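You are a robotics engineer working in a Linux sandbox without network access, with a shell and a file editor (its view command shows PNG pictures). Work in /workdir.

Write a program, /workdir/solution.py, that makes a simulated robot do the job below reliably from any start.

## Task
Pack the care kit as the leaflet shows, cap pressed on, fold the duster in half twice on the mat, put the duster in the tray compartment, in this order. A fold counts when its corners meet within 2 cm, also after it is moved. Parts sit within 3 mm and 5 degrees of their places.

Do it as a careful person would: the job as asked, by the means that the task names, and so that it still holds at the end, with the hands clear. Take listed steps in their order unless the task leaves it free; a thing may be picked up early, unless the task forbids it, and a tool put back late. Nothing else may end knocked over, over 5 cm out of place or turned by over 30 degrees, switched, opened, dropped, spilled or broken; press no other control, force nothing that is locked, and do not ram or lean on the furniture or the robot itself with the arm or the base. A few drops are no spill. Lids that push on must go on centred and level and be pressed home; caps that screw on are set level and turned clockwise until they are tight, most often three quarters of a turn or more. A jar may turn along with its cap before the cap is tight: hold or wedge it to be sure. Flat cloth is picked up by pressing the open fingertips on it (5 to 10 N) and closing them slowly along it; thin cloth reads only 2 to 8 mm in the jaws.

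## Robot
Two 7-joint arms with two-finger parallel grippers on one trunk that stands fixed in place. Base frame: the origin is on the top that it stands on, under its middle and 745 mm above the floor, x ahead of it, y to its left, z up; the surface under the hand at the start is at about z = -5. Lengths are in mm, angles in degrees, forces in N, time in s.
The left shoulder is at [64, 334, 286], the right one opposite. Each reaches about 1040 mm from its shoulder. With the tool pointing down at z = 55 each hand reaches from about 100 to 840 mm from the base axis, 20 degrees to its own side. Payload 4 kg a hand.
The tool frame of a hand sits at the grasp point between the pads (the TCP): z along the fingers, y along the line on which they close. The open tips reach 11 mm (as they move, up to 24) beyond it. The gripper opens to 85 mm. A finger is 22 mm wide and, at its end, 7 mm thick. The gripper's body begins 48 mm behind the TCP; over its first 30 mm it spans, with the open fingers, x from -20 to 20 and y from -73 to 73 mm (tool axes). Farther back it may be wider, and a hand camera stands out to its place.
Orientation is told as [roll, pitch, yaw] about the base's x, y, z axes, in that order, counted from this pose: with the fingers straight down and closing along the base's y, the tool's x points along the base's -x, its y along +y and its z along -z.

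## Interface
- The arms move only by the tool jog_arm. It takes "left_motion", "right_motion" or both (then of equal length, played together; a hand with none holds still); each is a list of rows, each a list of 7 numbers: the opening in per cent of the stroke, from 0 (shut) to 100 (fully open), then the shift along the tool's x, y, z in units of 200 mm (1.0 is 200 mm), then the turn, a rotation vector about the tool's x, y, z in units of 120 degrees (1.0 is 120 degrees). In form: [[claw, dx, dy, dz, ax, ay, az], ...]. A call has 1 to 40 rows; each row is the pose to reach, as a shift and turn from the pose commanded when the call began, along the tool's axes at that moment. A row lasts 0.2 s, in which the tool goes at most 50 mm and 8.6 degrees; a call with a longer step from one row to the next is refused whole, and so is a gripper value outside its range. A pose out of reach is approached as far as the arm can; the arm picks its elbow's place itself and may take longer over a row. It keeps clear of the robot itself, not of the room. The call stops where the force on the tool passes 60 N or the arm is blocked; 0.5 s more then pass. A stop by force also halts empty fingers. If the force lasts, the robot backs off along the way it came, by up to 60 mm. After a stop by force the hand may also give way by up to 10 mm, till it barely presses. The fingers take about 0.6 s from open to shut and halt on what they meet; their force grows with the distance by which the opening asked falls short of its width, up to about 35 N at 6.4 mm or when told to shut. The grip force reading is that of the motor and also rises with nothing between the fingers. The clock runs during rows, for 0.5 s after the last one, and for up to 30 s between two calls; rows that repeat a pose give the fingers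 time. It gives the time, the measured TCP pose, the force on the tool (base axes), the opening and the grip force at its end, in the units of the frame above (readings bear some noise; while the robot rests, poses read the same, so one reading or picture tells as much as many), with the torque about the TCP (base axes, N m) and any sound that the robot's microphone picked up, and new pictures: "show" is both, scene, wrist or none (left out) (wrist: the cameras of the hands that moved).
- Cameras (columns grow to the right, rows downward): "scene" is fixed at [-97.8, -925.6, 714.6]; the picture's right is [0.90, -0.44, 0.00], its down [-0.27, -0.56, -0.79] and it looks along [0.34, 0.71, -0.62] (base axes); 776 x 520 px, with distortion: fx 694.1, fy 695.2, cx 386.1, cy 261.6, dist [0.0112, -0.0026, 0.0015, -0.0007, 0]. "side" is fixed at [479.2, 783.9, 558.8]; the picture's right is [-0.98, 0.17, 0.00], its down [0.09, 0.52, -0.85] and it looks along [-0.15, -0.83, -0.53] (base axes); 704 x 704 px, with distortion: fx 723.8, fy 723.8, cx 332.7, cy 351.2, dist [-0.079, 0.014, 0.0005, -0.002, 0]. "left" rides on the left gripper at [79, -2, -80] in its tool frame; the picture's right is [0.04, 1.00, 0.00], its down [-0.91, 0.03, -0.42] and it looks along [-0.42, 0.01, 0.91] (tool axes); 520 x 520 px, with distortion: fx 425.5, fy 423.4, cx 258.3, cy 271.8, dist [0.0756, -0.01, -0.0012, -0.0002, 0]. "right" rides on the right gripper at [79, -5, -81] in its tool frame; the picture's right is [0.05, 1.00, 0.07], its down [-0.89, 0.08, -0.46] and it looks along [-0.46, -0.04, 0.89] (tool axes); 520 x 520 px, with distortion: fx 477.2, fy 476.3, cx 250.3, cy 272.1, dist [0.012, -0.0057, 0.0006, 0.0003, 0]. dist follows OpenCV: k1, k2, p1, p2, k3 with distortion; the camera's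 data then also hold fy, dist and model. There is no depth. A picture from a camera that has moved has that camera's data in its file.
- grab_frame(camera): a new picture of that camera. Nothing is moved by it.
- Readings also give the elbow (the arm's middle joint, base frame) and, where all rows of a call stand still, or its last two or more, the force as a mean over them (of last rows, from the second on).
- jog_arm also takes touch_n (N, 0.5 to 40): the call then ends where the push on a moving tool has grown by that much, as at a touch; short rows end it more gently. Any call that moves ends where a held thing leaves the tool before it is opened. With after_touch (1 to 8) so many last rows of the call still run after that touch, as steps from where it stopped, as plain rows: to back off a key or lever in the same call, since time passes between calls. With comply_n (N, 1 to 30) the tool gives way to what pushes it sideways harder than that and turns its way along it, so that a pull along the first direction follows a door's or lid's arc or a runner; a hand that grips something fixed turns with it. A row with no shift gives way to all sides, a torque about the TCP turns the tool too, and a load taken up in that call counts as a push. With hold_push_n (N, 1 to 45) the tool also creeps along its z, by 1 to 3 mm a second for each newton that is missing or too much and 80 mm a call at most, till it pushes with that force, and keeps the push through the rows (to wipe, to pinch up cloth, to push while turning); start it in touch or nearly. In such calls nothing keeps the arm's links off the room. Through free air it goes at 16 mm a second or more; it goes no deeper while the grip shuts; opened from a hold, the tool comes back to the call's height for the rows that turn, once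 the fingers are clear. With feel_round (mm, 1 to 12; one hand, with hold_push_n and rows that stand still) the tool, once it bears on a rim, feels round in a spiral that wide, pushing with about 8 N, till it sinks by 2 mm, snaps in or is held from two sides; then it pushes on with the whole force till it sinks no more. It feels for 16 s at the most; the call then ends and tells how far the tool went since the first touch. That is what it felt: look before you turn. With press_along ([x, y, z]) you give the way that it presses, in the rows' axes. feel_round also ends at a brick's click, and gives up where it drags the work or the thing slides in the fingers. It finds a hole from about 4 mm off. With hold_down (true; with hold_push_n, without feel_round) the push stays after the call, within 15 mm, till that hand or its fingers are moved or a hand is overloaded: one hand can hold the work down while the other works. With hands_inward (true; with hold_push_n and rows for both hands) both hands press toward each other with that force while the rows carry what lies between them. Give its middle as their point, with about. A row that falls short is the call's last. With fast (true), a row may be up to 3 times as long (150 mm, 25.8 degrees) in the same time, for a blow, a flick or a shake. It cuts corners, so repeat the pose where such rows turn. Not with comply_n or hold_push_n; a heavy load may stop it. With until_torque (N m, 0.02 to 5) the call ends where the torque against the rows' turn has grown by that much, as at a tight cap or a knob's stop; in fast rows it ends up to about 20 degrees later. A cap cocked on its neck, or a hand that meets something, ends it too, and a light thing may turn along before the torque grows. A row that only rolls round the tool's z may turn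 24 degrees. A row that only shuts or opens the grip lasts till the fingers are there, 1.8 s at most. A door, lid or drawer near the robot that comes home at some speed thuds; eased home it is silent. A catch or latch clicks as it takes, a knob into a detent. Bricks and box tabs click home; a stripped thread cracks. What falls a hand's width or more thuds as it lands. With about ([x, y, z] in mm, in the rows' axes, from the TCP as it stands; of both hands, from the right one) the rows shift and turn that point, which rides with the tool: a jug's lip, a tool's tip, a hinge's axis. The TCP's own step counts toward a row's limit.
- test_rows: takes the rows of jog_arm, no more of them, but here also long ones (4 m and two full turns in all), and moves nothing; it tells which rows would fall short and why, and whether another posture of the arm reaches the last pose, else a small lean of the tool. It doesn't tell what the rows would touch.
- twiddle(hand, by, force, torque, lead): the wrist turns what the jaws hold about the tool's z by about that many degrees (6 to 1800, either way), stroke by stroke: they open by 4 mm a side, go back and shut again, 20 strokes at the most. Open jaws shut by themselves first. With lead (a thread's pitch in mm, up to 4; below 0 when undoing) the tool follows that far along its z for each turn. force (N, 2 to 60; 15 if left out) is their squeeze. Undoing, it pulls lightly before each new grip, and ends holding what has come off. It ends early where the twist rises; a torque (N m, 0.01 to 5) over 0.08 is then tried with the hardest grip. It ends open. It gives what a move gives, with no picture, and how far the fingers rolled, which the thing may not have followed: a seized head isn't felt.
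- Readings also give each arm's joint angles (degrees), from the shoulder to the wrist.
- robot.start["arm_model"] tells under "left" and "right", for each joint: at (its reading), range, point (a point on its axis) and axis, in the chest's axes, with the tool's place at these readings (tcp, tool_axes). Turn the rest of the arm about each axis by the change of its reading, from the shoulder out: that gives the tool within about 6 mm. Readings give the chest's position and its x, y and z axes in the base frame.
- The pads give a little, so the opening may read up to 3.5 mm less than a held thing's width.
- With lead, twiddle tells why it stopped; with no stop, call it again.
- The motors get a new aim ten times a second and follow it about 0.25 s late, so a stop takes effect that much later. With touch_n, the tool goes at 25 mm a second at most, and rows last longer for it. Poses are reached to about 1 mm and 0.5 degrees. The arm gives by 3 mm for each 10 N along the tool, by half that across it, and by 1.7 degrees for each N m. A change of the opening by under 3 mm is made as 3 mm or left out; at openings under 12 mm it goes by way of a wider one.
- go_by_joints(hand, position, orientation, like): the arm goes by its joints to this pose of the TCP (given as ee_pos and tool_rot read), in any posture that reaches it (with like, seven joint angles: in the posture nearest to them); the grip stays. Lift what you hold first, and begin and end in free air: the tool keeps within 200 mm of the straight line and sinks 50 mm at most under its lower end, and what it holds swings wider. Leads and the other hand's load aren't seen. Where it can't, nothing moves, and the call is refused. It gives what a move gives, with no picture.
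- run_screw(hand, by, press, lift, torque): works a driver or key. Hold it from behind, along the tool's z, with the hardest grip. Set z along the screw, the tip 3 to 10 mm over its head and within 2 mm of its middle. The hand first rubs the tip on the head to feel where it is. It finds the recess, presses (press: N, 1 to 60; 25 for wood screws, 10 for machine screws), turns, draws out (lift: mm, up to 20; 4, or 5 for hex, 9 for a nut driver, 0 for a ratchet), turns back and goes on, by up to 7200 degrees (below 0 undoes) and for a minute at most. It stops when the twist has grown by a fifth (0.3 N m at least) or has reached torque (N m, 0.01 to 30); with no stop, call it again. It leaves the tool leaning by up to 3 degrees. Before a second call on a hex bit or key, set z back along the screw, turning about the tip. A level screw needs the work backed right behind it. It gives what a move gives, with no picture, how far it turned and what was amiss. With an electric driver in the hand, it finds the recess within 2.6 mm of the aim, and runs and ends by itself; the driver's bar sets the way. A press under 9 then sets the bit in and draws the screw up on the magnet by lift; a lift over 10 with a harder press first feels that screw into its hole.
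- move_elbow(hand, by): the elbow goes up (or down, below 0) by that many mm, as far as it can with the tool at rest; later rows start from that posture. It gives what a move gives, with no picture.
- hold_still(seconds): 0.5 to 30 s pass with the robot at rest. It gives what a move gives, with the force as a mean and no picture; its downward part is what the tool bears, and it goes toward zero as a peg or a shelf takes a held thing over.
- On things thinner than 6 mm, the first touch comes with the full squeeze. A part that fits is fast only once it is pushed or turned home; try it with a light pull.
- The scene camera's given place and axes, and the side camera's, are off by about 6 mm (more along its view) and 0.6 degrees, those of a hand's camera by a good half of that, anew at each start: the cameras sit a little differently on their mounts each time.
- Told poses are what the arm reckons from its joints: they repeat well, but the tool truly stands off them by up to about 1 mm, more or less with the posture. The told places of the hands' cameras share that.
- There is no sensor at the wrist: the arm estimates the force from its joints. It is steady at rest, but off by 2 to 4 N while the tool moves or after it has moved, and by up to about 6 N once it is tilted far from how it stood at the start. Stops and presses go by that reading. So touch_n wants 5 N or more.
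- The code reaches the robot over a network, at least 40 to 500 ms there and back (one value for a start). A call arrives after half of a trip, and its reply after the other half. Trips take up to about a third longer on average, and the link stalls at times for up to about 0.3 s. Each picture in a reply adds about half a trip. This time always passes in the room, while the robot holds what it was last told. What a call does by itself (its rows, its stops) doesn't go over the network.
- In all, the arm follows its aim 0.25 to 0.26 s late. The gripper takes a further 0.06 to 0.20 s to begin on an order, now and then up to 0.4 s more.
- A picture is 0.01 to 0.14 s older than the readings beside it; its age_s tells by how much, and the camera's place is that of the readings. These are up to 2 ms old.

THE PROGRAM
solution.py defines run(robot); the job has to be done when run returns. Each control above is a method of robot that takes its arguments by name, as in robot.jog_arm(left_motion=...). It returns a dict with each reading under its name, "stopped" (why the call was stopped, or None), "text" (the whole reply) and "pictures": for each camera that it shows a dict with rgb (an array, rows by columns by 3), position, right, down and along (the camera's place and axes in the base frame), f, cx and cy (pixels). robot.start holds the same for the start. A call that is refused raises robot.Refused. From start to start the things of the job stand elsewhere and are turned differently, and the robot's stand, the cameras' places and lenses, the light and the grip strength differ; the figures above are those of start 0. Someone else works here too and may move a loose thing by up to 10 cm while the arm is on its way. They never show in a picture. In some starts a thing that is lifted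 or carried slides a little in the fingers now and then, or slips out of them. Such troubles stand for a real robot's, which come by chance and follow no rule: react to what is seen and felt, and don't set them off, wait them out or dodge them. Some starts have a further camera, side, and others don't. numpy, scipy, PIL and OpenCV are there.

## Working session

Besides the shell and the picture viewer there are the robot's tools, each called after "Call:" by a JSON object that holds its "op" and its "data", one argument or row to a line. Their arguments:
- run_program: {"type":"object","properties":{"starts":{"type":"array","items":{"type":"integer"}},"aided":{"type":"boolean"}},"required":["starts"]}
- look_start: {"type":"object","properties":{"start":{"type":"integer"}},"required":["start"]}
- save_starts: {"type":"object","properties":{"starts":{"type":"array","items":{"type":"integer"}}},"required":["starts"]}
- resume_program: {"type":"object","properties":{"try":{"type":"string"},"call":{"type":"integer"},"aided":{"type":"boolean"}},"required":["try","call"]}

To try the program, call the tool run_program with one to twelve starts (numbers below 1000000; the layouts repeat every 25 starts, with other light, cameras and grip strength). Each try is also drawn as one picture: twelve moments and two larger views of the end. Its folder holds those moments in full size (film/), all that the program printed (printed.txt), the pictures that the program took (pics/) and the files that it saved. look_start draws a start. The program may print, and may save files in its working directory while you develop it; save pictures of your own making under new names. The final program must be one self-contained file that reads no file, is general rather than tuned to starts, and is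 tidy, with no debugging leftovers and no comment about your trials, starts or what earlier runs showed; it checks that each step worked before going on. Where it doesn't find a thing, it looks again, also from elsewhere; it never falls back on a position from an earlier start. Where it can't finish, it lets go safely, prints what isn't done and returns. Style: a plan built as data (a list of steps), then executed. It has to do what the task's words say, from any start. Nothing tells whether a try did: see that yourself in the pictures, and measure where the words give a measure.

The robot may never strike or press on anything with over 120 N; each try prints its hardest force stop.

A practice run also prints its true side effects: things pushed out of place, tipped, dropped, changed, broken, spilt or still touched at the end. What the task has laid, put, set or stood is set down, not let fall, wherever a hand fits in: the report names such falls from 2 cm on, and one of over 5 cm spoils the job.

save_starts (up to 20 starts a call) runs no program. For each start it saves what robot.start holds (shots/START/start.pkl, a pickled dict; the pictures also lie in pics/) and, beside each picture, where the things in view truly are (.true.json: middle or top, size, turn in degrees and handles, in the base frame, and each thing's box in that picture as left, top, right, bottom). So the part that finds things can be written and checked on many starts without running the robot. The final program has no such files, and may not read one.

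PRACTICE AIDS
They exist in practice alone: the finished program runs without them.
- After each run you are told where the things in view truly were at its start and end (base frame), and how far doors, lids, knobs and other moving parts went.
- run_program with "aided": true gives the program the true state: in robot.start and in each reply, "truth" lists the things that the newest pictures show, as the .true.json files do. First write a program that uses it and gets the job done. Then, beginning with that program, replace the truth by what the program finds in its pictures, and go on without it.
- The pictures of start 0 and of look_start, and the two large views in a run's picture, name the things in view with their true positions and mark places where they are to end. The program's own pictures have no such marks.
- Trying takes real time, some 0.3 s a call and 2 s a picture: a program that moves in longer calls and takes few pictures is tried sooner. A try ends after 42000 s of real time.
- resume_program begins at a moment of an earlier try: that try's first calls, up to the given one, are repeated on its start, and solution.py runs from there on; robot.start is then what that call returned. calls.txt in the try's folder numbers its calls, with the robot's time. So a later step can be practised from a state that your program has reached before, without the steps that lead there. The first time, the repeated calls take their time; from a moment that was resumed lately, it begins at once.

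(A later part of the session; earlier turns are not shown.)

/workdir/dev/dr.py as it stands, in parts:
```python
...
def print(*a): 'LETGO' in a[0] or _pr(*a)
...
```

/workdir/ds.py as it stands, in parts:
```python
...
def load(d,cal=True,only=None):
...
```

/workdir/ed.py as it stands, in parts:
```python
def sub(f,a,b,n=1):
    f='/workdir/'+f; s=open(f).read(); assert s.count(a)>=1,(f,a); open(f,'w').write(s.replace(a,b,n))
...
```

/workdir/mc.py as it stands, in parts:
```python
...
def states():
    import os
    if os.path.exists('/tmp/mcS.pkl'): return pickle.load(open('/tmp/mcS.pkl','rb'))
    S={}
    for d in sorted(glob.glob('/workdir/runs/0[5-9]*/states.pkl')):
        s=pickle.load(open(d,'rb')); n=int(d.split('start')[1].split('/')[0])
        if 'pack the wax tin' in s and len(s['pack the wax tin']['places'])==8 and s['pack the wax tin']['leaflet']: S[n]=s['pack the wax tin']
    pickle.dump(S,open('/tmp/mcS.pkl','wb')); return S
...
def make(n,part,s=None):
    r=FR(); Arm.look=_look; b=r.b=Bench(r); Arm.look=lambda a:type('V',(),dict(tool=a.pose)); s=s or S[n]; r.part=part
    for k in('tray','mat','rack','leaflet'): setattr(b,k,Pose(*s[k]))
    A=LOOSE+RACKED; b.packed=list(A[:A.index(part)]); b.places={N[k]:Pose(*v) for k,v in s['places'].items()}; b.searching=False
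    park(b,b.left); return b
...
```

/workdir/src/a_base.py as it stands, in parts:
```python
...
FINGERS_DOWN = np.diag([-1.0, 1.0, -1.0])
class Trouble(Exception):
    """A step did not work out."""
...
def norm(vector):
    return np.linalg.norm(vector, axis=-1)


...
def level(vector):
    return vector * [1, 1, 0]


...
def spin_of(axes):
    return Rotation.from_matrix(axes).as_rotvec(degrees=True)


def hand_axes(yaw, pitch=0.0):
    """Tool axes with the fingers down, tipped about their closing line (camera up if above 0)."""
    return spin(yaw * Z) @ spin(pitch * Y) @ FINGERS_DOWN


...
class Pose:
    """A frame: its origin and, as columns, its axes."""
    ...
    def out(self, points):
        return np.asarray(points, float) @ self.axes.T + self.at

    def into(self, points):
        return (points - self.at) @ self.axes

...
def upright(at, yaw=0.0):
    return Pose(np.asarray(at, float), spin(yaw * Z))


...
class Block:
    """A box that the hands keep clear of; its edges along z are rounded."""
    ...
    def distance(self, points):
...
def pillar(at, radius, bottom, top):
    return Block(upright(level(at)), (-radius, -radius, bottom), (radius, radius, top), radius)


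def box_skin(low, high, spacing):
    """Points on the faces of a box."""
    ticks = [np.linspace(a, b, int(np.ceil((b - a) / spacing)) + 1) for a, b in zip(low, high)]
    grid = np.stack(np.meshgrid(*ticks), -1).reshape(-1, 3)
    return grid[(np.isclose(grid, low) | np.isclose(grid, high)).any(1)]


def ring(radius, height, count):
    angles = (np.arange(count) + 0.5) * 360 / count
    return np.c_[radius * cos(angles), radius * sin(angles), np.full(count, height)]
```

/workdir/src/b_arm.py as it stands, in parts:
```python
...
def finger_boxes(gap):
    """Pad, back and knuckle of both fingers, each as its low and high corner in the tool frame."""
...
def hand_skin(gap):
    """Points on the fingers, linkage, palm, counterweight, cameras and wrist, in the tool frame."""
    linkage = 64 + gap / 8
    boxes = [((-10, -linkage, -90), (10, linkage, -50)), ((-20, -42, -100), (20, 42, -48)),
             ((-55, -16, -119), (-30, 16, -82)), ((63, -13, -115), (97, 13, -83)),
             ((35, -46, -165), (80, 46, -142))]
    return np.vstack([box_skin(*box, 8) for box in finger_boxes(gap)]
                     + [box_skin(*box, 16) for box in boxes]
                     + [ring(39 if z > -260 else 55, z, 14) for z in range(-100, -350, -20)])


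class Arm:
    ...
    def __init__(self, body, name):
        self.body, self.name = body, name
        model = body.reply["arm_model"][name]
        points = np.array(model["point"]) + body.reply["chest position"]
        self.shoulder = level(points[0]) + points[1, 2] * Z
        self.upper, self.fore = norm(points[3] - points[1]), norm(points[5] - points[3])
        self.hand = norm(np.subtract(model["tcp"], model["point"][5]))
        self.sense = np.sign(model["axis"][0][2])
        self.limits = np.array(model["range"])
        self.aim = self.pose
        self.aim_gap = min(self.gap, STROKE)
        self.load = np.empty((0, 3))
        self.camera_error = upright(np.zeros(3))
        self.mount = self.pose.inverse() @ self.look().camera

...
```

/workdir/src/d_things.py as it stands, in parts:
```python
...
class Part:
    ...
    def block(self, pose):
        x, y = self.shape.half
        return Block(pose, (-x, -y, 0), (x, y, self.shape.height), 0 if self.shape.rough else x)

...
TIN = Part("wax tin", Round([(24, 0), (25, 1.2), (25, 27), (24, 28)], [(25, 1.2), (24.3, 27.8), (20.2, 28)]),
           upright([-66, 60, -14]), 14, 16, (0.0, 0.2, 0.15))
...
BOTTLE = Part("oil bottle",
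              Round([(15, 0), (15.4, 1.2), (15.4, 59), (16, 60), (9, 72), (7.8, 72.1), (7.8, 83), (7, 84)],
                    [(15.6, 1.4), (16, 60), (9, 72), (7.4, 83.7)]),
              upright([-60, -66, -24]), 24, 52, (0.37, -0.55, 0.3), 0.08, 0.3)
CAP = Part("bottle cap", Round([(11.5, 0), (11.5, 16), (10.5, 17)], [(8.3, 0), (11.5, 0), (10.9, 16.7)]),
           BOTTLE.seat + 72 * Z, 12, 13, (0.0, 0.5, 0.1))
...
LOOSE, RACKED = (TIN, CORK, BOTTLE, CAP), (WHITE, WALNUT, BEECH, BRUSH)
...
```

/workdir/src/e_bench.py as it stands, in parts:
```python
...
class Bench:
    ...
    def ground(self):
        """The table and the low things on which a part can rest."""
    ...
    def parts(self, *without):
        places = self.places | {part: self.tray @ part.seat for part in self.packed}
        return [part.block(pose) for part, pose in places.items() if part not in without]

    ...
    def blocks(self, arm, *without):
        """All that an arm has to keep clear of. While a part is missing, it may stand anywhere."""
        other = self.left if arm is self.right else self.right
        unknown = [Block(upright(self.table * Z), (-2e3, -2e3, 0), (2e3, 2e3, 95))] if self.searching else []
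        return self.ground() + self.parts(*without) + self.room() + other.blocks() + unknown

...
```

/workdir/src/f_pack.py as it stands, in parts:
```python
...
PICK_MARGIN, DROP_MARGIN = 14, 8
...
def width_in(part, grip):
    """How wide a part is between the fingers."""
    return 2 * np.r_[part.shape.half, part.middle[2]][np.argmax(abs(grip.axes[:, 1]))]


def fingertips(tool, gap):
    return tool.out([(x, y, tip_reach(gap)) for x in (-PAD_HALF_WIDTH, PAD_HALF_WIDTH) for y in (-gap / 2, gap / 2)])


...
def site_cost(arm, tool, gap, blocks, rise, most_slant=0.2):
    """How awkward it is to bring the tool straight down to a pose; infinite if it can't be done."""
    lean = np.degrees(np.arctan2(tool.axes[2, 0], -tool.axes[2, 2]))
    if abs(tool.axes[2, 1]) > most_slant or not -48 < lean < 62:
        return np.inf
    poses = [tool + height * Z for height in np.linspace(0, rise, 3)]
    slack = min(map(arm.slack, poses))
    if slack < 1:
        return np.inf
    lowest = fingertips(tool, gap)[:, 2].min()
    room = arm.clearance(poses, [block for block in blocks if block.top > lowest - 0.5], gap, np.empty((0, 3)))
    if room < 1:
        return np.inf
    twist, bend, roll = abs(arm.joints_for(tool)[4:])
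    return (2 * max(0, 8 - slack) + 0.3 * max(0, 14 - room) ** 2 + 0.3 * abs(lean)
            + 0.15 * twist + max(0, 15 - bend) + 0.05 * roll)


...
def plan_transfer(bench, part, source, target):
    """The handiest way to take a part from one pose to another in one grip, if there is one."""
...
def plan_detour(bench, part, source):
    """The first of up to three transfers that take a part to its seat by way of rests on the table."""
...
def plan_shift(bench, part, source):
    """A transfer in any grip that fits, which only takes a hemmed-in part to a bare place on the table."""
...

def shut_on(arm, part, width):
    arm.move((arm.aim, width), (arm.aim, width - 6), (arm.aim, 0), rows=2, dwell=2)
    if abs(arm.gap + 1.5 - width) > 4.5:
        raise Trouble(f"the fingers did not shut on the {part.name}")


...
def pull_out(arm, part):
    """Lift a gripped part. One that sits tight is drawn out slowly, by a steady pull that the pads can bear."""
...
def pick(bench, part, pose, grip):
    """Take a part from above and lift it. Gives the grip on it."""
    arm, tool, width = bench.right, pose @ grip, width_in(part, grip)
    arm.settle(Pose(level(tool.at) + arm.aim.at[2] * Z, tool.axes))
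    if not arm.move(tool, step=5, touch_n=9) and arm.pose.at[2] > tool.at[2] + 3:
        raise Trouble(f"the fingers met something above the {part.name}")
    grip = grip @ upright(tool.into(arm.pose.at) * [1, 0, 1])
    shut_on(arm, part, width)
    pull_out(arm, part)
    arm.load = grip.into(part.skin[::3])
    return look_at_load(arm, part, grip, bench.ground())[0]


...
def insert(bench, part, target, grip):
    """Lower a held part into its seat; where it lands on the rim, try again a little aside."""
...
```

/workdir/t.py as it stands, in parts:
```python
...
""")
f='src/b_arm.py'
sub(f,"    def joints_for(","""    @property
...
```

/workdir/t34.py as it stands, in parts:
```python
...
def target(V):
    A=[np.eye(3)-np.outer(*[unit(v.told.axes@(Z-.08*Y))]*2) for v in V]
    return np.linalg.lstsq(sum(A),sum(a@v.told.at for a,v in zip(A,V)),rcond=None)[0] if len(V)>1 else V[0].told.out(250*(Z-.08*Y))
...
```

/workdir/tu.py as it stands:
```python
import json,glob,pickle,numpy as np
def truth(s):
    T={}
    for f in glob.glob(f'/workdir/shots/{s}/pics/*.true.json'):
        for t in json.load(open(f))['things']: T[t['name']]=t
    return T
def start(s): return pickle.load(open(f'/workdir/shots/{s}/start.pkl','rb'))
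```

```bash
cd /workdir && grep -h "touch_n': 7" runs/12*_start*/log.txt runs/11*_start*/log.txt| grep stopped | cut -c1-130 | head -8; cat > /tmp/cl.py <<'F'
import sys,pickle,glob; sys.path.insert(0,'/workdir')
from tu import start
exec(''.join(open(f).read() for f in sorted(glob.glob('/workdir/src/[a-z]_*.py'))))
S=pickle.load(open('/workdir/runs/124_start508/states.pkl','rb'))['pack the cork block']
N={p.name:p for p in LOOSE+RACKED}
tool=Pose(np.array([133.2,-410.2,40.3]),hand_axes(-153.3,-39.7))
sk=hand_skin(44); P=tool.out(sk)
for k,v in S['places'].items():
    d=N[k].block(Pose(*v)).distance(P); i=d.argmin(); print(k,np.round(v[0],1),round(d[i],1),sk[i])
w=Pose(*S['places']['walnut wax stick'])
print('stick top in tool',np.round(tool.into(w.out(ring(7,60,8))),1))
print('true top',np.round(tool.into(np.array([265,-352,58.])),1))
for nm,b in (('col',pillar(np.array([60,-330,0.]),48,-6,330)),('plate',Block(upright([60,-330,0]),(-56,-56,-6),(56,56,1))),('rack',Block(Pose(*S['rack']),(-100,-19,-40),(100,19,0)))):
    d=b.distance(P); i=d.argmin(); print(nm,round(d[i],1),sk[i])
import json
j=json.load(open('/workdir/runs/124_start508/pics/000_right.json')); print(j)
F
python3 /tmp/cl.py; head -3 runs/124_start508/log.txt; ls runs/124_start508/film
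```

```text
white wax stick [ 415.5 -342.7   -2.5] 125.0 [  80.   46. -165.]
walnut wax stick [ 265.8 -352.9   -2.9] 0.9 [ 97.  13. -99.]
beech wax stick [ 365.6 -346.    -2.7] 85.9 [  80.   46. -165.]
wax brush [ 315.6 -349.4   -2. ] 28.7 [  80.           30.66666667 -153.5       ]
cork block [ 124.9 -415.2   -7.5] 6.3 [11.         22.         13.91064116]
oil bottle [ 373.8 -249.2   -7. ] 111.5 [  80.          -30.66666667 -165.        ]
bottle cap [ 659.5 -276.6   -6.7] 374.0 [  80.   46. -165.]
wax tin [305.5 -49.7   9. ] 236.8 [  80.  -46. -165.]
stick top in tool [[ 105.6    8.4 -109.5]
 [ 104.     3.4 -108.2]
 [ 100.2    1.3 -105.1]
 [  96.4    3.4 -101.9]
 [  94.8    8.3 -100.6]
 [  96.4   13.3 -101.9]
 [ 100.2   15.3 -105. ]
 [ 104.    13.3 -108.2]]
true top [  99.4    7.2 -105.5]
col 10.6 [-16.         -53.         -17.08935884]
plate 15.4 [ 11.         -29.5         21.91064116]
rack 30.9 [ 97. -13. -83.]
{'position': [342.4, -398.7, 424.1], 'right': [0.0929, 0.9956, -0.0177], 'down': [0.9205, -0.0791, 0.3827], 'along': [0.3796, -0.0519, -0.9238], 'f': 447.5, 'cx': 264.2, 'cy': 264.0, 'fy': 446.6, 'dist': [0.004, -0.0102, -0.0008, 0.0002, 0], 'model': 'radial', 'age_s': 0.024}
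#1 PIC left __init__/__init__/__init__
#2 PIC right __init__/__init__/__init__
REP STEP find the tray, the mat and the leaflet #2
00_0s.png
01_29s.png
02_54s.png
03_78s.png
04_114s.png
05_149s.png
06_191s.png
07_239s.png
08_302s.png
09_383s.png
10_484s.png
11_598s.png
```

```bash
cd /workdir && ls; ls shots | wc -l; cat tu.py | head -60; cat dev/pp.py | head -40; ls /tmp/*.py | head -80; ls runs/*/states.pkl | wc -l
```

```text
ct.py
cz.py
dd.py
dev
dry.py
ds.py
ed.py
ex.sh
ex8.sh
ex9.sh
fake.py
fx.py
held.pkl
hs.py
lay.py
lg.sh
lint.py
ls.py
mc.py
mcR1.pkl
mf.sh
mk.sh
mkids.py
mont.py
mx.sh
old
pics
pl.py
pm.py
pv.py
pz.py
rep.sh
rows.py
rs.sh
rs2.sh
rs3.sh
runs
seq.py
sh.py
shots
show.py
sn.py
solution.py
src
start0
t.py
t12.py
t13.py
t14.py
t15.py
t16.py
t17.py
t17.txt
t18.py
t19.py
t20.py
t21.py
t22.py
t23.py
t24.pkl
t24.py
t25.py
t26.py
t27.py
t28.py
t29.py
t30.py
t31.py
t32.py
t33.py
t34.py
t35.py
t36.py
t37.py
t38.py
t40.py
t41.py
t42.py
t43.py
t44.py
t45.py
t46.py
t47.py
t48.py
t49.py
t50.py
t51.py
t52.py
t53.py
t54.py
t55.py
t56.py
t57.py
t58.py
t59.py
t60.py
t61.py
t62.py
t63.py
t64.py
t65.py
t66.py
tr.py
truth_all.txt
tu.py
v
35
import json,glob,pickle,numpy as np
def truth(s):
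    T={}
    for f in glob.glob(f'/workdir/shots/{s}/pics/*.true.json'):
        for t in json.load(open(f))['things']: T[t['name']]=t
    return T
def start(s): return pickle.load(open(f'/workdir/shots/{s}/start.pkl','rb'))
I_=lambda a:str(np.round(a).astype(int).tolist()).replace(' ','')
TC=lambda:np.array(TRUTH['duster']['own_corners'])
def cloth_bench(b,attempt=0):
    truth_bench(b); b.packed=list(TN); b.look_at(b.right,b.mat.at,470,35,10)
def line_of(b): C=TC(); return upright(level(C.mean(0))+b.mat.at[2]*Z,b.mat.yaw+np.mean([wrap(bearing(C[i]-C[i-1])-b.mat.yaw,90) for i in range(4)]))
LINES=[]
def go(b,a):
    line=line_of(b); body=b.body
    holds,_=plan_holds(b,[({b.right:-113,b.left:p},[line,line+172*Z]) for p in PINCH_PLACES]); reach(b,holds,line,55)
    def snap(): b.left.look(); b.right.look()
    for k,n,lag in K:
        line=line_of(b); lead(holds,[line+30*Z],55); press_on(holds,line); y=line.axes[:,1]; N=n+abs(lag)
        g=lambda h,i:np.interp(i-max(0,lag*np.sign(-h.place)),(0,n),(55,28))
        ok=body.move({h.arm:[(h.arm.aim+k*min(1,2*i/N)*np.sign(h.place)*y,g(h,i)) for i in range(1,N+1)] for h in holds},dwell=1,hold_push_n=8); snap(); LINES.append(((k,n,lag),line.at,line.axes,[(h.place,h.yaw) for h in holds]))
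        A=line.into(TC())[:,0]; top=TRUTH['duster']['top_z']-line.at[2]
        side=leaning(line,85,0); lead(holds,[line+10*Z,line+45*Z,side+45*Z],[34,42,42],step=12)
        lead(holds, [side + 13 * Z], SLIDE_GAP, step=15); lead(holds, [side + 3 * Z], SLIDE_GAP, step=4, dwell=1)
        body.move({h.arm:[h.arm.aim] for h in holds},dwell=3,hold_push_n=7)
        body.move({h.arm:[h.arm.aim+34*line.axes[:,0]] for h in holds},step=4,dwell=1,hold_push_n=7)
        body.move({h.arm:[h.arm.aim+15*Z,h.arm.aim+40*Z] for h in holds},rows=2); b.right.look()
        log('REP >',k,n,lag,int(ok),I_(A),'top',round(top),'| back',I_(line.into(TC())[:,0]),round(TRUTH['duster']['top_z']-line.at[2]))
    pickle.dump(LINES,open('lines.pkl','wb'))
K=[(0,7,3),(0,7,-3),(0,7,2),(3,7,3),(3,7,-3),(0,18,3)]
PLAN=[Step('bench',cloth_bench),Step('x',go,(),1)]
/tmp/a.py
/tmp/b.py
/tmp/b_arm.py
/tmp/c.py
/tmp/cl.py
/tmp/d.py
/tmp/e.py
/tmp/f.py
/tmp/g.py
/tmp/h.py
/tmp/r.py
/tmp/s.py
/tmp/t1.py
/tmp/t2.py
/tmp/t3.py
/tmp/t4.py
/tmp/t5.py
/tmp/t6.py
/tmp/tail.py
262
```

```bash
cd /workdir && cat fake.py mc.py; cat ed.py; nproc; sed -n 1,60p t66.py
```

```text
exec(open('/workdir/ds.py').read())
from tu import start
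import copy
class FR:
    class Refused(Exception): pass
    def __init__(s,n): s.start=start(n); s.r={k:v for k,v in s.start.items() if k!='pictures'}; s.r.update(stopped=None,text=''); s.log=[]; s.b=None
    def grab_frame(s,camera): return s.start
    def setp(s,h,p):
        a=getattr(s.b,h); s.r[h+'_ee_pos']=p.at; s.r[h+'_tool_rot']=Rotation.from_matrix(p.axes@FINGERS_DOWN).as_euler('xyz',degrees=True); s.r[h+'_joint angles']=a.joints_for(p); s.log.append((h,p))
    def go_by_joints(s,hand,position,orientation,like):
        s.setp(hand,Pose(np.array(position),Rotation.from_euler('xyz',orientation,degrees=True).as_matrix()@FINGERS_DOWN)); return s.r
    def jog_arm(s,**k):
        for h in('left','right'):
            if h+'_motion' in k: a=getattr(s.b,h); s.setp(h,a.aim); s.r[h+'_finger_gap']=a.aim_gap
        return s.r
def tbench(n):
    r=FR(n); b=r.b=Bench(r); T=truth(n); z=T['mat']['top'][2]-3; c=T['tray compartment']
    b.tray=upright([*c['top'][:2],z+30],c['yaw']+90)@upright(-70*X); b.mat=upright(T['mat']['top'],T['mat']['yaw']+90)
    b.leaflet=tpose(T,'leaflet').turned(90*Z)@upright(-95*X) if 'leaflet' in T else b.mat@upright([197,-200,-3])
    S=[tpose(T,TN[p]) for p in RACKED]; b.rack=upright(level(np.mean([s.at for s in S],0))+(z+18)*Z,S[0].yaw+90)
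    b.places={p:tpose(T,TN[p]) for p in TN}; b.searching=False; b.T=T
    return b
# Monte-Carlo of the recovery planning with a kinematic robot and perfect sight
import sys,glob,pickle,traceback,time; sys.path.insert(0,'/workdir')
import tu
for f in sorted(glob.glob('/workdir/src/[a-z]_*.py')): exec(compile(open(f).read(),f,'exec'))
cv2.setNumThreads(1); np.set_printoptions(precision=1,suppress=True,linewidth=170)
N={p.name:p for p in LOOSE+RACKED}
def states():
    import os
    if os.path.exists('/tmp/mcS.pkl'): return pickle.load(open('/tmp/mcS.pkl','rb'))
    S={}
    for d in sorted(glob.glob('/workdir/runs/0[5-9]*/states.pkl')):
        s=pickle.load(open(d,'rb')); n=int(d.split('start')[1].split('/')[0])
        if 'pack the wax tin' in s and len(s['pack the wax tin']['places'])==8 and s['pack the wax tin']['leaflet']: S[n]=s['pack the wax tin']
    pickle.dump(S,open('/tmp/mcS.pkl','wb')); return S
S=states(); ST=tu.start(0)
class FR:
    class Refused(Exception): pass
    def __init__(s): s.start=ST; s.r={k:v for k,v in ST.items() if k!='pictures'}; s.r.update(stopped=None,text=''); s.held=None; s.true=None; s.picks=0
    def grab_frame(s,camera): return ST
    def setp(s,a,p):
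        h=a.name; s.r[h+'_ee_pos']=p.at; s.r[h+'_tool_rot']=Rotation.from_matrix(p.axes@FINGERS_DOWN).as_euler('xyz',degrees=True); s.r[h+'_joint angles']=a.joints_for(p)
    def go_by_joints(s,hand,position,orientation,like): s.setp(getattr(s.b,hand),Pose(np.array(position),Rotation.from_euler('xyz',orientation,degrees=True).as_matrix()@FINGERS_DOWN)); return s.r
    def jog_arm(s,**k):
        for a in (s.b.left,s.b.right):
            if a.name+'_motion' in k: s.setp(a,a.aim); s.r[a.name+'_finger_gap']=max(s.w if s.held else 0,a.aim_gap)
        return s.r
def shut_on(arm,part,width):
    r=arm.body.robot; r.held=arm.pose.inverse()@r.true; r.w=width; r.picks+=1; arm.set_gap(0)
_rel=release
def release(b,rise):
    r=b.body.robot
    if r.held:
        q=b.right.pose@r.held; r.held=None; p=r.part; m=q.out(p.middle)
        r.true=p.rest(level(m)+b.floor_at(m)*Z,q.axes)
    _rel(b,rise)
grip_seen=lambda part,grip,*a,**k:grip
fit=lambda shape,pose,*a,**k:pose
support=lambda *a,**k:1
proud_by=lambda b,p:0
Bench.judge=lambda b,p,g,*a,**k:[(g[0],1)]
Bench.sightings=lambda b,p,*a,**k:[(b.body.robot.true,1)]
_nudge=nudge; _pn=plan_nudge; NUD=[]
def plan_nudge(b,p,q): r=_pn(b,p,q); NUD.append((q,*r)); return r
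def nudge(b,p):
    _nudge(b,p); q,tool,st,_=NUD[-1]; r=b.body.robot; top=q.out(p.skin)[:,2].max()
    q=q+(st/2 if fingertips(tool,15)[:,2].min()>top-.3 else st-3*unit(st)); m=q.out(p.middle); r.true=p.rest(level(m)+b.floor_at(m)*Z,q.axes)
    if len(NUD)>4: raise Trouble('nudges')
_look=Arm.look
def make(n,part,s=None):
    r=FR(); Arm.look=_look; b=r.b=Bench(r); Arm.look=lambda a:type('V',(),dict(tool=a.pose)); s=s or S[n]; r.part=part
    for k in('tray','mat','rack','leaflet'): setattr(b,k,Pose(*s[k]))
    A=LOOSE+RACKED; b.packed=list(A[:A.index(part)]); b.places={N[k]:Pose(*v) for k,v in s['places'].items()}; b.searching=False
    park(b,b.left); return b
def fallen(b,part,rng):
    src=b.places[part].at; seat=(b.tray@part.seat).at
    while True:
        at=src+rng.uniform()*(seat-src); m=level(at+rng.normal(0,40,3))
        q=part.rests(0,True); lying=[x for x in q if abs(x.axes[2,2])<.5]; q=lying if rng.uniform()<.75 or part.shape.height>50 else [x for x in q if abs(x.axes[2,2])>.5]
        q=q[rng.integers(len(q))]; f=b.floor_at(m); q=q+m+f*Z; B=b.ground()+b.parts(part)+b.room()
        ok=lambda q:min(k.distance(q.out(part.skin)+.3*Z).min() for k in B)>0 and b.floor_at(q.out(part.middle))==f
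        if not ok(q): continue
        if not part.shape.rough and abs(q.axes[2,2])<.5:
            way=np.cross(q.axes[:,2],Z)*rng.choice([-1,1]); far=rng.exponential(60)
            for _ in range(int(min(far,150)/2)):
                if ok(q+2*way): q=q+2*way
                else:
                    alt=[Pose(q.out(part.middle)+k*way,spin(a*Z)@q.axes)@upright(-part.middle) for k,a in((.5,3),(.5,-3))]; alt=[x for x in alt if ok(x)]
                    if not alt: break
                    q=alt[0]
        return at,q
def trial(b,part,at,q):
    NUD.clear(); r=b.body.robot; r.true=q; a=b.right; p=Pose(level(at)+(b.table+150)*Z,hand_axes(bearing(at-a.shoulder)+180)); r.setp(a,p); a.aim=p; b.lose(part,at)
    for k in range(ATT):
        try: pack(b,k,part); return 'ok%d'%r.picks+'n'*len(NUD)+"'"*k
        except Trouble as e:
            if DEBUG: raise
            m=str(e)[-12:]+':'+'/'.join(f.name for f in traceback.extract_tb(e.__traceback__)[3:5])
            if not isinstance(e,Refusal): break
            let_go(b)
    return m
ATT=3
DEBUG=0
def case(i):
    rng=np.random.default_rng(i); n=sorted(S)[rng.integers(len(S))]; part=(LOOSE+RACKED[2:])[i%6]; b=make(n,part); return (b,part,*fallen(b,part,rng))
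def one(i): c=case(i); t=time.time(); return i,c[1].name,trial(*c),time.time()-t
if __name__=='__main__':
    from multiprocessing import Pool
    R=Pool(2).map(one,eval(sys.argv[1]),3); pickle.dump(R,open('/tmp/mcR.pkl','wb'))
    for n in N:
        r=[x for x in R if x[1]==n]
        if r: print(n,'t%.0f'%max(x[3] for x in r),*[f"{k}={sum(x[2]==k for x in r)}"+('' if k[:2]=='ok' else str([x[0] for x in r if x[2]==k][:4]).replace(' ','')) for k in sorted({x[2] for x in r})])
def sub(f,a,b,n=1):
    f='/workdir/'+f; s=open(f).read(); assert s.count(a)>=1,(f,a); open(f,'w').write(s.replace(a,b,n))
def between(f,a,b,new):
    f='/workdir/'+f; s=open(f).read(); i=s.index(a); j=s.index(b,i) if b else len(s); open(f,'w').write(s[:i]+new+s[j:])
2
from ds import *
import ds,itertools
from multiprocessing import Pool
ds.park=lambda*a:0
def f(d):
    try: V=load2(d,'find_cloth'); S=pickle.load(open(d+'/states.pkl','rb'))
    except Exception: return
    o=[]
    for name,face in(('check the first fold',STRIP),('square up and check the second fold',SQUARE),('check the duster in the compartment',SQUARE)):
        s=S.get(name)
        if not s or not s.get('tone'): continue
        W=[v for v in V if v.n>s['n']][:2]
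        if len(W)<2: continue
        b=sbench(s); was=b.cloth=Pose(*s['cloth']); b.cloth_tone=s['tone']; b.right.set_gap=lambda*a:0; it=itertools.cycle(W); b.look_at=lambda*a,**k:[next(it)]
        try: find_cloth(b,face,330); o.append('%d/%.2f'%(norm(was.at-b.cloth.at),face.overhang(b.cloth,W,b.cloth_tone)))
        except Trouble: o.append('X')
    return o and d[14:].replace('start','')+' '+' '.join(o).replace('/0.00','')
print('; '.join(filter(None,Pool(6).map(f,runs(*range(70,105))))))
```

```bash
cd /workdir && cat > t67.py <<'F'
# true (dense) clearance of the planned grips, over saved and shuffled layouts
import sys
ARG=sys.argv[1:]; __name__,MAIN='x',__name__
exec(open('/workdir/mc.py').read())
__name__=MAIN
S={}
for d in sorted(glob.glob('/workdir/runs/*/states.pkl')):
    if d.split('/')[3]<'05': continue
    s=pickle.load(open(d,'rb')); n=int(d.split('start')[1].split('/')[0])
    if 'pack the wax tin' in s and len(s['pack the wax tin']['places'])==8 and s['pack the wax tin']['leaflet']: S[n]=s['pack the wax tin']
@lru_cache(None)
def dense(gap):
    linkage=64+gap/8
    boxes=[((-10,-linkage,-90),(10,linkage,-50)),((-20,-42,-100),(20,42,-48)),((-55,-16,-119),(-30,16,-82)),((63,-13,-115),(97,13,-83)),((35,-46,-165),(80,46,-142))]
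    B=[box_skin(*b,2) for b in finger_boxes(gap)+boxes]
    return np.vstack(B),np.concatenate([[n]*len(b) for n,b in zip('pad back knuckle pad back knuckle link palm cw cam cam2'.split(),B)])
def room(tool,gap,blocks):
    P,L=dense(round(gap)); low=fingertips(tool,gap)[:,2].min(); best=(50,'')
    for k in blocks:
        if k.top>low-.5 and k.distance(tool.out(P[::200])).min()<70:
            for h in (0,8,16,30):
                d=k.distance((tool+h*Z).out(P)); best=min(best,(d.min(),L[d.argmin()]))
    return best
def shuffled(n,i):
    s=dict(S[n]); b=make(n,TIN); rng=np.random.default_rng(i)
    for p in LOOSE: b.places.pop(p)
    for p in LOOSE:
        while 1:
            at=level(b.rack.at+rng.uniform(-1,1,3)*[300,170,0]); q=upright(at+b.table*Z,rng.uniform(0,360))
            if min(k.distance(q.out(p.skin)+Z).min() for k in b.ground()[1:]+b.parts()+b.room())>GAP: break
        b.places[p]=q
    s['places']={p.name:(q.at,q.axes) for p,q in b.places.items()}; return s
GAP=5
def one(a):
    n,i=a; s=S[n] if i is None else shuffled(n,i); o=[]
    for part in LOOSE+RACKED:
        b=make(n,part,s); t=time.process_time(); src=b.places[part]; T=plan_transfer(b,part,src,b.tray@part.seat); kind='d'
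        if not T: kind='via'; T=plan_detour(b,part,src)
        if not T: kind='shift'; T=plan_shift(b,part,src)
        t=time.process_time()-t
        if not T: o.append((a,part.name,'nudge',t,0,(50,''),(50,''))); continue
        w=width_in(part,T.grip); A=b.right
        o.append((a,part.name,kind,t,T.cost,room(T.source@T.grip,w+PICK_MARGIN,b.blocks(A,part)),room(T.target@T.grip+4*Z,w+DROP_MARGIN,b.blocks(A,part,BOTTLE if part is CAP else part)),(T.source@T.grip).axes,(T.target@T.grip).axes))
    return o
if __name__=='__main__':
    from multiprocessing import Pool
    from collections import Counter
    K=sorted(S); jobs=[(n,None) for n in K]+[(K[i%len(K)],i) for i in range(int(ARG[1]))]
    R=[x for r in Pool(2).map(one,jobs,4) for x in r]; pickle.dump(R,open('/tmp/cl_%s.pkl'%ARG[0],'wb'))
    for real in (True,False):
        r=[x for x in R if (x[0][1] is None)==real]; print('real' if real else 'shuffled',len(r)//8,Counter((x[1][:5],x[2]) for x in r if x[2]!='d'),'t %.2f'%np.mean([x[3] for x in r]))
        for j,nm in((5,'pick'),(6,'seat')): print(' ',nm,'<3:',Counter(str(x[j][1]) for x in r if x[j][0]<3),[(x[0],x[1][:5],round(float(x[j][0]),1),str(x[j][1])) for x in r if x[j][0]<0.5][:14])
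F
time python3 t67.py old 300; python3 - <<'F'
import sys,glob,json; sys.path.insert(0,'/workdir')
exec(open('/workdir/src/a_base.py').read())
from tu import *
M=[]
for d in glob.glob('/workdir/shots/*'):
    s=start(d.split('/')[-1]); R=Rotation.from_euler('xyz',s['right_tool_rot'],degrees=True).as_matrix()@FINGERS_DOWN
    M.append((np.array(s['pictures']['right']['position'])-s['right_ee_pos'])@R)
M=np.array(M); print(M.mean(0),M.std(0),M.min(0),M.max(0))
F
```

```text
Still running in the background as job /tmp/bash_jobs.1000/ba91be916f3e (pid 30693).
```

```bash
cat /tmp/bash_jobs.1000/ba91be916f3e/std*
```

```text
real	14m25.005s
user	27m50.946s
sys	0m36.155s
real 61 Counter({('cork ', 'via'): 3}) t 0.40
  pick <3: Counter({'cam': 2}) [((33, None), 'cork ', -4.2, 'cam'), ((508, None), 'cork ', -3.8, 'cam')]
  seat <3: Counter() []
shuffled 300 Counter({('cork ', 'via'): 12, ('cork ', 'nudge'): 4, ('cork ', 'shift'): 1, ('wax t', 'nudge'): 1}) t 0.39
  pick <3: Counter({'back': 2, 'pad': 1, 'knuckle': 1, 'link': 1, 'cw': 1, 'palm': 1}) []
  seat <3: Counter() []
[ 82.74093281  -0.866776   -83.07781694] [2.50284956 3.4771718  2.10144958] [ 78.4         -6.73880885 -86.55272396] [ 86.55821261   4.94747294 -79.4       ]
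```

```bash
cd /workdir && cp -r src old/src_123 && python3 - <<'F'
from ed import *
sub('src/b_arm.py','''             ((-55, -16, -119), (-30, 16, -82)), ((63, -13, -115), (97, 13, -83)),
             ((35, -46, -165), (80, 46, -142))]
    return np.vstack([box_skin(*box, 8) for box in finger_boxes(gap)]
                     + [box_skin(*box, 16) for box in boxes]
''','''             ((-57, -18, -121), (-30, 18, -80)), ((35, -48, -167), (83, 48, -140))]
    return np.vstack([box_skin(*box, 8) for box in finger_boxes(gap) + [((61, -16, -119), (101, 16, -79))]]
                     + [box_skin(*box, 16) for box in boxes]
''')
sub('src/b_arm.py','''        self.load = np.empty((0, 3))
        self.camera_error''','''        self.load = np.empty((0, 3))
        self.balks = []    # poses on the way to which the hand has met something
        self.camera_error''')
sub('src/f_pack.py','''    poses = [tool + height * Z for height in np.linspace(0, rise, 3)]
''','''    if any(norm(balk.at - tool.at) < 12 and norm(spin_of(balk.axes.T @ tool.axes)) < 18 for balk in arm.balks):
        return np.inf
    poses = [tool + height * Z for height in np.linspace(0, rise, 3)]
''')
sub('src/f_pack.py','''        raise Trouble(f"the fingers met something above the {part.name}")''','''        arm.balks.append(tool)
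        raise Trouble(f"the hand met something above the {part.name}")''')
sub('src/f_pack.py','''    shut_on(arm, part, width)
    pull_out(arm, part)
''','''    shut_on(arm, part, width)
    pull_out(arm, part)
    arm.balks.clear()
''')
F
python3 - <<'F'
import pickle,numpy as np
exec(open('/workdir/src/a_base.py').read())
D=pickle.load(open('/workdir/runs/124_start508/data.pkl','rb')); d=[x for x in D if x['hand']=='right'][0]; s=d['reply']
R=Rotation.from_euler('xyz',s['right_tool_rot'],degrees=True).as_matrix()@FINGERS_DOWN; print((np.array(d['pic']['position'])-s['right_ee_pos'])@R)
F
grep -n "clearance\|site_cost\|hand_skin" src/[c-h]_*.py | cut -c1-190; cat src/g_cloth.py src/h_fold.py
```

```text
[ 83.59061299   5.04642559 -86.29231141]
src/e_bench.py:72:            if arm.slack(pose) < 3 or arm.clearance([pose], blocks) < 22:
src/e_bench.py:284:        if arm.clearance([pose], blocks) > 45:
src/f_pack.py:42:def site_cost(arm, tool, gap, blocks, rise, most_slant=0.2):
src/f_pack.py:54:    room = arm.clearance(poses, [block for block in blocks if block.top > lowest - 0.5], gap, np.empty((0, 3)))
src/f_pack.py:82:            costs = [site_cost(arm, pose @ grip, width + PICK_MARGIN, at_source, rise) for pose, grip in picks]
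src/f_pack.py:86:                    cost = min(costs) + site_cost(arm, goal @ grip + 4 * Z, width + DROP_MARGIN, at_target, rise)
src/f_pack.py:136:            picks.append((site_cost(arm, pose @ grip, width + PICK_MARGIN, blocks, 60) + abs(aside), grip, width))
src/f_pack.py:138:        if cost < np.inf and site_cost(arm, rest @ grip + 4 * Z, width + PICK_MARGIN, blocks, 60) < 30:
src/f_pack.py:179:            if all(site_cost(arm, each, 0, blocks, 60, 0.6) < np.inf for each in way):
src/f_pack.py:329:    tool = min(tools, key=lambda tool: site_cost(arm, tool + -8 * Z, 0, blocks, 40))
src/g_cloth.py:30:        if abs(np.diff(turns)).max() > 150 or self.arm.clearance(tools, blocks, PLEAT_GAPS[0]) < 3:
# ---------------------------------------------------------------------------------------------
# The duster: holding it
# ---------------------------------------------------------------------------------------------
# The hands hold the cloth along a line. The frame of such a line has its origin at the
# fingertips, y along the line and x along the way in which the fingers close.

PINCH_GAP, PLEAT_GAPS, SLIDE_GAP = 55, (28, 22, 14), 42
FLAP = 23    # how much of the cloth stands between the pads


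def leaning(frame, x, z, lean=0.0):
    """A line at this place in a frame, with the hands leaning toward its x."""
    return frame @ Pose(x * X + z * Z, spin(lean * Y))


@dataclass(frozen=True)
class Hold:
    """Where along a line a hand holds it, and how the hand is turned."""
    arm: Arm
    place: float
    yaw: float

    def tool(self, line, gap=0.0):
        return line @ Pose(self.place * Y + tip_reach(gap) * Z, hand_axes(self.yaw))

    def ease(self, lines, blocks):
        """The degrees left to the joints' limits along these lines; not above zero if they can't be followed."""
        tools = [self.tool(line) for line in lines]
        turns = [self.arm.joints_for(tool)[4::2].sum() for tool in tools]
        if abs(np.diff(turns)).max() > 150 or self.arm.clearance(tools, blocks, PLEAT_GAPS[0]) < 3:
            return 0
        return min(map(self.arm.slack, tools))


@dataclass(frozen=True)
class Scoop:
    """A way to take an edge by its faces: the hand's lean, and the lower fingertip's x and z with the opening."""
    lean: float
    stops: tuple

    def line(self, frame, x, z, gap):
        return leaning(frame, x, z, self.lean) @ upright(-gap / 2 * X)

    def lines(self, frame):
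        return [self.line(frame, *stop) for stop in self.stops]

    def take(self, hold, frame):
        lead([hold], self.lines(frame)[:1], self.stops[0][2], step=20)
        for before, after in zip(self.stops, self.stops[1:]):
            rows = np.linspace(before, after, int(norm(np.subtract(after, before)) / 7.5) + 2)[1:]
            lead([hold], [self.line(frame, *row) for row in rows], rows[:, 2], dwell=1 if after[2] else 3)


RIM_SCOOP = Scoop(50, ((62, 20, 50), (62, -16, 50), (21, -16, 50), (21, -16, 27.5), (3, 5, 0)))
CREASE_SCOOP = Scoop(45, ((30, 35, 42), (23, 7, 42), (5, 7, 42), (5, 8, 32), (5, 8, 0)))


def plan_holds(bench, options):
    """The first holds that can follow their lines, and those lines. An option gives each arm's place, and lines."""
    blocks = bench.parts() + bench.room()
    for places, lines in options:
        teams = [[Hold(arm, place, yaw) for arm, place in places.items()] for yaw in (90, -90)]
        eases = [min(hold.ease(lines, blocks) for hold in holds) for holds in teams]
        if max(eases) > 0:
            return teams[np.argmax(eases)], lines
    raise Trouble("the duster is out of reach")


def lead(holds, lines, gaps=0.0, **options):
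    """Move the hands with their line through these poses and openings."""
    stops = list(zip(lines, np.broadcast_to(gaps, len(lines))))
    paths = {hold.arm: [(hold.tool(line, gap), gap) for line, gap in stops] for hold in holds}
    holds[0].arm.body.move(paths, **options)


def reach(bench, holds, line, gap):
    """Bring the open hands above a line."""
    for hold in holds:
        hold.arm.set_gap(gap)
        hold.arm.travel(hold.tool(line + 80 * Z, gap), bench.blocks(hold.arm))
    lead(holds, [line + 55 * Z], gap, step=30, dwell=1)


def press_on(holds, line):
    """Feel for the cloth with the open fingertips and press gently; once more, if a finger folds in."""
    for _ in range(4):
        lead(holds, [line + 20 * Z], PINCH_GAP, rows=3)
        lead(holds, [line + 7 * Z], PINCH_GAP, step=8, dwell=1)
        for hold in holds:
            lead([hold], [line + -1 * Z], PINCH_GAP, step=0.6, touch_n=5)
        holds[0].arm.body.move({hold.arm: [hold.arm.aim] for hold in holds}, dwell=7, hold_push_n=7)
        if all(hold.arm.gap > PINCH_GAP - 2 for hold in holds):
            return
    raise Trouble("the fingertips do not stand square on the duster")


def pinch(holds, line):
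    """Close the fingertips slowly along the cloth, which draws up a pleat.

    They shut on the pleat just above the mat. A hand that gets nothing presses again, and for longer.
    """
    body = holds[0].arm.body
    for gap in PLEAT_GAPS:
        press_on(holds, line)
        for rows in (round((PINCH_GAP - gap) / 4), 2, 2):
            if body.move({hold.arm: [(hold.arm.aim, gap)] for hold in holds}, rows=rows, dwell=1, hold_push_n=8):
                break
        lead(holds, [line + 5 * Z], gap, rows=3, dwell=1)
        lead(holds, [line + 3 * Z], rows=7, dwell=2)
        holds = [hold for hold in holds if not hold.arm.holds_something]
        if not holds:
            return
    raise Trouble("the fingers did not pick up the duster")


def slide(hold, line, distance):
    """Press the open fingertips lightly on the cloth and draw its top layer so far along the line's x."""
    arm = hold.arm
    lead([hold], [line + 13 * Z], SLIDE_GAP, step=15)
    lead([hold], [line + 3 * Z], SLIDE_GAP, step=4, dwell=1)
    arm.move(arm.aim, dwell=3, hold_push_n=7)
    arm.move(arm.aim + distance * line.axes[:, 0], step=4, dwell=1, hold_push_n=7)
    arm.move(arm.aim + 15 * Z, arm.aim + 50 * Z, rows=2)


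def carry(holds, lines, step=12, dwell=0):
    """Lead the held cloth through these lines."""
    if not all(hold.arm.holds_something for hold in holds):
        raise Trouble("the fingers do not hold the duster")
    lead(holds, lines, step=step, dwell=dwell)
    holds[0].arm.check()


def lay_off(holds, line, gap, aside, rise):
    """Open the hands while they give way toward the flap between the pads, and take them up."""
    way = unit(level(line.axes[:, 0]))
    lead(holds, [line + aside * way + rise * Z], gap, rows=4)
    lead(holds, [line + 2 * aside * way + 45 * Z], gap, step=10)


# ---------------------------------------------------------------------------------------------
# The duster: folding and stowing
# ---------------------------------------------------------------------------------------------
# Lifted by a pleat along its middle, the duster hangs folded once and is laid down so. Its end is
# then rested on the tray's rim, where a finger gets under both layers, and turned over to the other
# end. The paths give x and z of the held line, counted from where the corners come to lie.

DOWN_TO_MAT = ((-56, 172), (-46, 154), (-22, 128), (12, 105))
DOWN_TO_RIM = ((-90, 173), (-82, 168))
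FIRST_LAY = ((57, 75), (88, 44), (106, 22), (117, 12))
RIM_Y, RIM_HOLD_Y = 96, 83
TURN_OVER = ((0.06, 58), (0.25, 92), (0.5, 103), (0.75, 75), (0.9, 40), (1, 12))
LAST_LAY = ((-69, 90), (51, 85), (93, 50), (111, 22), (121, 10))
LOWER_HALF_FLAT = 113    # the lower half lies flat this far from its corners; then the second crease begins
CREASE_UP = 19           # the upper half has to lie this far beyond the lower one to tip that crease up
PINCH_PLACES, PLEAT_STRETCH = (113, 89, 66), 3


def find_cloth(bench, face, distance):
    """Look from two sides for the cloth's upper face, round where it should be. Gives the views."""
    park(bench, bench.left)
    bench.right.set_gap(STROKE)
    for farther in (0, 170):
        middle = bench.cloth.out(face.spots.mean(0))
        views = [view for turn in (-35, 35)
                 for view in bench.look_at(bench.right, middle, distance + farther, turn, 10)]
        rests = [upright(bench.cloth.at[2] * Z, bench.cloth.yaw + turn) for turn in range(-40, 41, 2)]
        guesses = [bench.cloth] + seek(face, rests, views, middle, 350, 2)[:12] if views else []
        guesses = [guess for guess in guesses if norm(guess.at - bench.cloth.at) < 160
                   and cover(guess.out(face.spots), views, bench.cloth_tone) > 0.65]
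        scored = [(pose, share + cover(pose.out(face.spots), views) - face.overhang(pose, views, bench.cloth_tone))
                  for pose, share in best_fit(face, guesses[:6], views, (8, 8, 0, 0, 0, 4), reaches=(4, 3, 3))
                  if share > 0.3]
        if scored:
            bench.cloth = max(scored, key=lambda each: each[1])[0]
            return views
    raise Trouble(f"the {face.name} was not found")


def check_corners(bench, face, views):
    """See that no layer of the folded duster sticks out."""
    if face.overhang(bench.cloth, views, bench.cloth_tone) > 0.4:
        raise Trouble("the corners of the duster do not meet")


def check_unmoved(bench, face):
    """See from near by that the cloth still lies where it was found."""
    views, pivot = [bench.right.look()], bench.cloth.into(bench.right.pose.at)
    pose = fit(face, bench.cloth, views, (3, 3, 2, 0, 0, 1), reaches=(8, 5, 3), pivot=pivot)
    if support(face, pose, views) < 0.1:
        raise Trouble("the duster has been moved")


def on_mat(bench, x, y, yaw=0.0):
    """A frame on the mat, given in that of the cloth."""
    return upright(level(bench.cloth.out([x, y, 0])) + bench.mat.at[2] * Z, bench.cloth.yaw + yaw)


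def first_lay(hem, descent, rise):
    """The lines that lay the doubled cloth down with its hem trailing, and with its right end raised so high."""
    return [leaning(hem, x, z) for x, z in descent] + [
        leaning(hem @ Pose(share * rise / 2 * Z, spin(-share * rise / 4 * X)), x, z, 10 * share)
        for (x, z), share in zip(FIRST_LAY, (0.4, 0.7, 0.9, 1))]


def hem_by_rim(bench):
    """The middle of the doubled cloth's hem when it lies on the mat, with its end on the compartment's rim."""
    hem = bench.tray @ upright([COMPARTMENT_MIDDLE[0] - FOLDED / 2, RIM_HOLD_Y + PINCH_PLACES[0] + PLEAT_STRETCH,
                                MAT_HEIGHT - TRAY_HEIGHT])
    beyond_mat = bench.mat.into(hem.out([FOLDED + 8, DUSTER_HALF, 0]))[0] - MAT_HALF[0]
    return hem @ upright(-np.clip(beyond_mat, 0, 18) * X)


def fold_first(bench, _attempt):
    """Fold the duster in half on the mat, and leave its right end on the rim of the compartment."""
    bench.cloth = bench.mat + Z
    views = find_cloth(bench, DUSTER, 470)
    bench.cloth_tone = np.median(yellowness(bench.cloth.out(DUSTER.spots), views))
    middle = on_mat(bench, 0, 0)
    flat = first_lay(bench.mat @ upright(-30 * Y), DOWN_TO_MAT, 0)
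    propped = first_lay(hem_by_rim(bench), DOWN_TO_RIM, TRAY_HEIGHT - MAT_HEIGHT)
    way = [middle, middle + DOWN_TO_MAT[0][1] * Z, *flat, *propped]
    holds, _ = plan_holds(bench, [({bench.right: -PINCH_PLACES[0], bench.left: place}, way) for place in PINCH_PLACES])
    reach(bench, holds, middle, PINCH_GAP)
    check_unmoved(bench, DUSTER)
    pinch(holds, middle)
    holds = [replace(hold, place=hold.place + np.copysign(PLEAT_STRETCH, hold.place)) for hold in holds]
    for lift, lay in ((way[1:2], flat), ([flat[3] + 15 * Z, flat[2] + 45 * Z], propped)):
        carry(holds, lift)
        carry(holds, lay[:1], step=25, dwell=3)
        carry(holds, lay[1:], dwell=5)
    lay_off(holds, propped[-1], 45, 3, 10)
    lead(holds, [propped[-1] + 110 * Z], 45, step=25)
    bench.cloth = hem_by_rim(bench) @ upright([-3, DUSTER_HALF, 2])


def check_strip(bench, _attempt):
    check_corners(bench, STRIP, find_cloth(bench, STRIP, 330))


def turn_over(end, rim, lean):
    """The lines that take the cloth's end from the rim over to its other end, and away from there."""
    span, swing = end.into(rim.at)[0], lean - RIM_SCOOP.lean
    arc = [leaning(end, span + (FLAP - span) * share, z, RIM_SCOOP.lean + swing * min(1, 1.25 * share))
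           for share, z in TURN_OVER]
    return RIM_SCOOP.lines(rim)[:1] + arc + [leaning(end, FLAP - 22, 12, lean), leaning(end, FLAP - 30, 60, lean)]


def overlap_seen(bench):
    """How far the held upper half lies beyond the lower half, told by the line across it."""
    guesses = [bench.cloth @ upright([FOLDED / 2, y - 70, 3]) for y in range(-21, 16, 3)]
    pose, share = best_fit(CROSS_LINE, guesses, [bench.right.look()], (0, 3, 0, 0, 0, 3))[0]
    return bench.cloth.into(pose.at)[1] + 70 if share > 0.3 else -3


def fold_second(bench, attempt):
    """Take the end that rests on the rim and lay it on the other end."""
    if attempt:
        find_cloth(bench, STRIP, 330)
    end = on_mat(bench, FOLDED / 2 - 3, -3, -90)
    rim = bench.tray @ upright([bench.tray.into(end.out([240, 2, 0]))[0], RIM_Y, 0], -90)
    (hold,), lines = plan_holds(bench, [({bench.right: 0}, turn_over(end, rim, lean)) for lean in range(-25, 20, 5)])
    reach(bench, [hold], lines[0], RIM_SCOOP.stops[0][2])
    check_unmoved(bench, STRIP)
    RIM_SCOOP.take(hold, rim)
    carry([hold], lines[1:-3])
    carry([hold], lines[-3:-2], step=8, dwell=1)
    last = lines[-3] + (1 - overlap_seen(bench)) * bench.cloth.axes[:, 1]
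    carry([hold], [last], step=4, dwell=1)
    lay_off([hold], last, 13, -8, 3)
    bench.cloth, bench.overlap = bench.cloth + 3 * Z, 0


def find_square(bench):
    """Find the twice folded duster. A small shift of what shows is one of its upper half on the lower half."""
    before, middle = bench.cloth, SQUARE.spots.mean(0)
    views = find_cloth(bench, SQUARE, 330)
    shift = before.into(bench.cloth.out(middle)) - middle
    if norm(shift) < 26:
        bench.overlap += shift[1]
    return views


def set_overlap(bench, overlap):
    """Slide the upper half on the lower one, till it lies so far beyond it."""
    top = on_mat(bench, FOLDED / 2, -47 - bench.overlap, -90)
    (hold,), _ = plan_holds(bench, [({bench.right: 0}, [top, top + 50 * Z])])
    reach(bench, [hold], top, SLIDE_GAP)
    check_unmoved(bench, SQUARE)
    slide(hold, top, bench.overlap - overlap)
    bench.cloth, bench.overlap = bench.cloth @ upright((overlap - bench.overlap) * Y), overlap


def square_up(bench, _attempt):
    """Bring the upper half's corners over those of the lower half if they are off, and see that they meet."""
    views = find_square(bench)
    if abs(bench.overlap) > 11:
        set_overlap(bench, 2)
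        views = find_square(bench)
    check_corners(bench, SQUARE, views)


def stow(bench, attempt):
    """Tip the second crease up, take the duster by it and draw it over the rim into the compartment.

    The grip draws the upper half back to where it was.
    """
    if attempt:
        find_square(bench)
    set_overlap(bench, CREASE_UP + 2 * attempt)
    crease = on_mat(bench, FOLDED / 2, 2 * attempt - LOWER_HALF_FLAT - bench.overlap, -90)
    end = bench.tray @ upright([COMPARTMENT_MIDDLE[0], FOLDED / 2, -COMPARTMENT_DEPTH], -90)
    way = [leaning(crease, -20, 70)] + [leaning(end, x, z, max(0, x / 8)) for x, z in LAST_LAY]
    room = bench.tray.into(crease.at)[1] - TRAY_HALF[1]
    scoop = replace(CREASE_SCOOP, lean=np.interp(room, (40, 95), (15, CREASE_SCOOP.lean)))
    (hold,), lines = plan_holds(bench, [({bench.right: 0}, scoop.lines(crease) + way)])
    reach(bench, [hold], lines[0], SLIDE_GAP)
    check_unmoved(bench, SQUARE)
    scoop.take(hold, crease)
    carry([hold], way)
    lay_off([hold], way[-1], 24, (24 - hold.arm.gap) / 3, 3)
    bench.cloth = end @ upright([0, -FOLDED / 2, 5], 90)


def check_stowed(bench, _attempt):
    """See that the duster lies within the compartment and is still folded."""
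    views = find_cloth(bench, SQUARE, 330)
    check_corners(bench, SQUARE, views)
    rim = bench.tray.out(rectangle_outline(*COMPARTMENT_MIDDLE, *np.add(COMPARTMENT_HALF, 5), 8)[0])
    aside = bench.tray.into(bench.cloth.out(SQUARE.spots.mean(0)))[:2] - COMPARTMENT_MIDDLE
    if abs(aside).max() > FOLDED / 4 or cover(rim, views, bench.cloth_tone) > 0.04:
        raise Trouble("the duster is not within the compartment")
```

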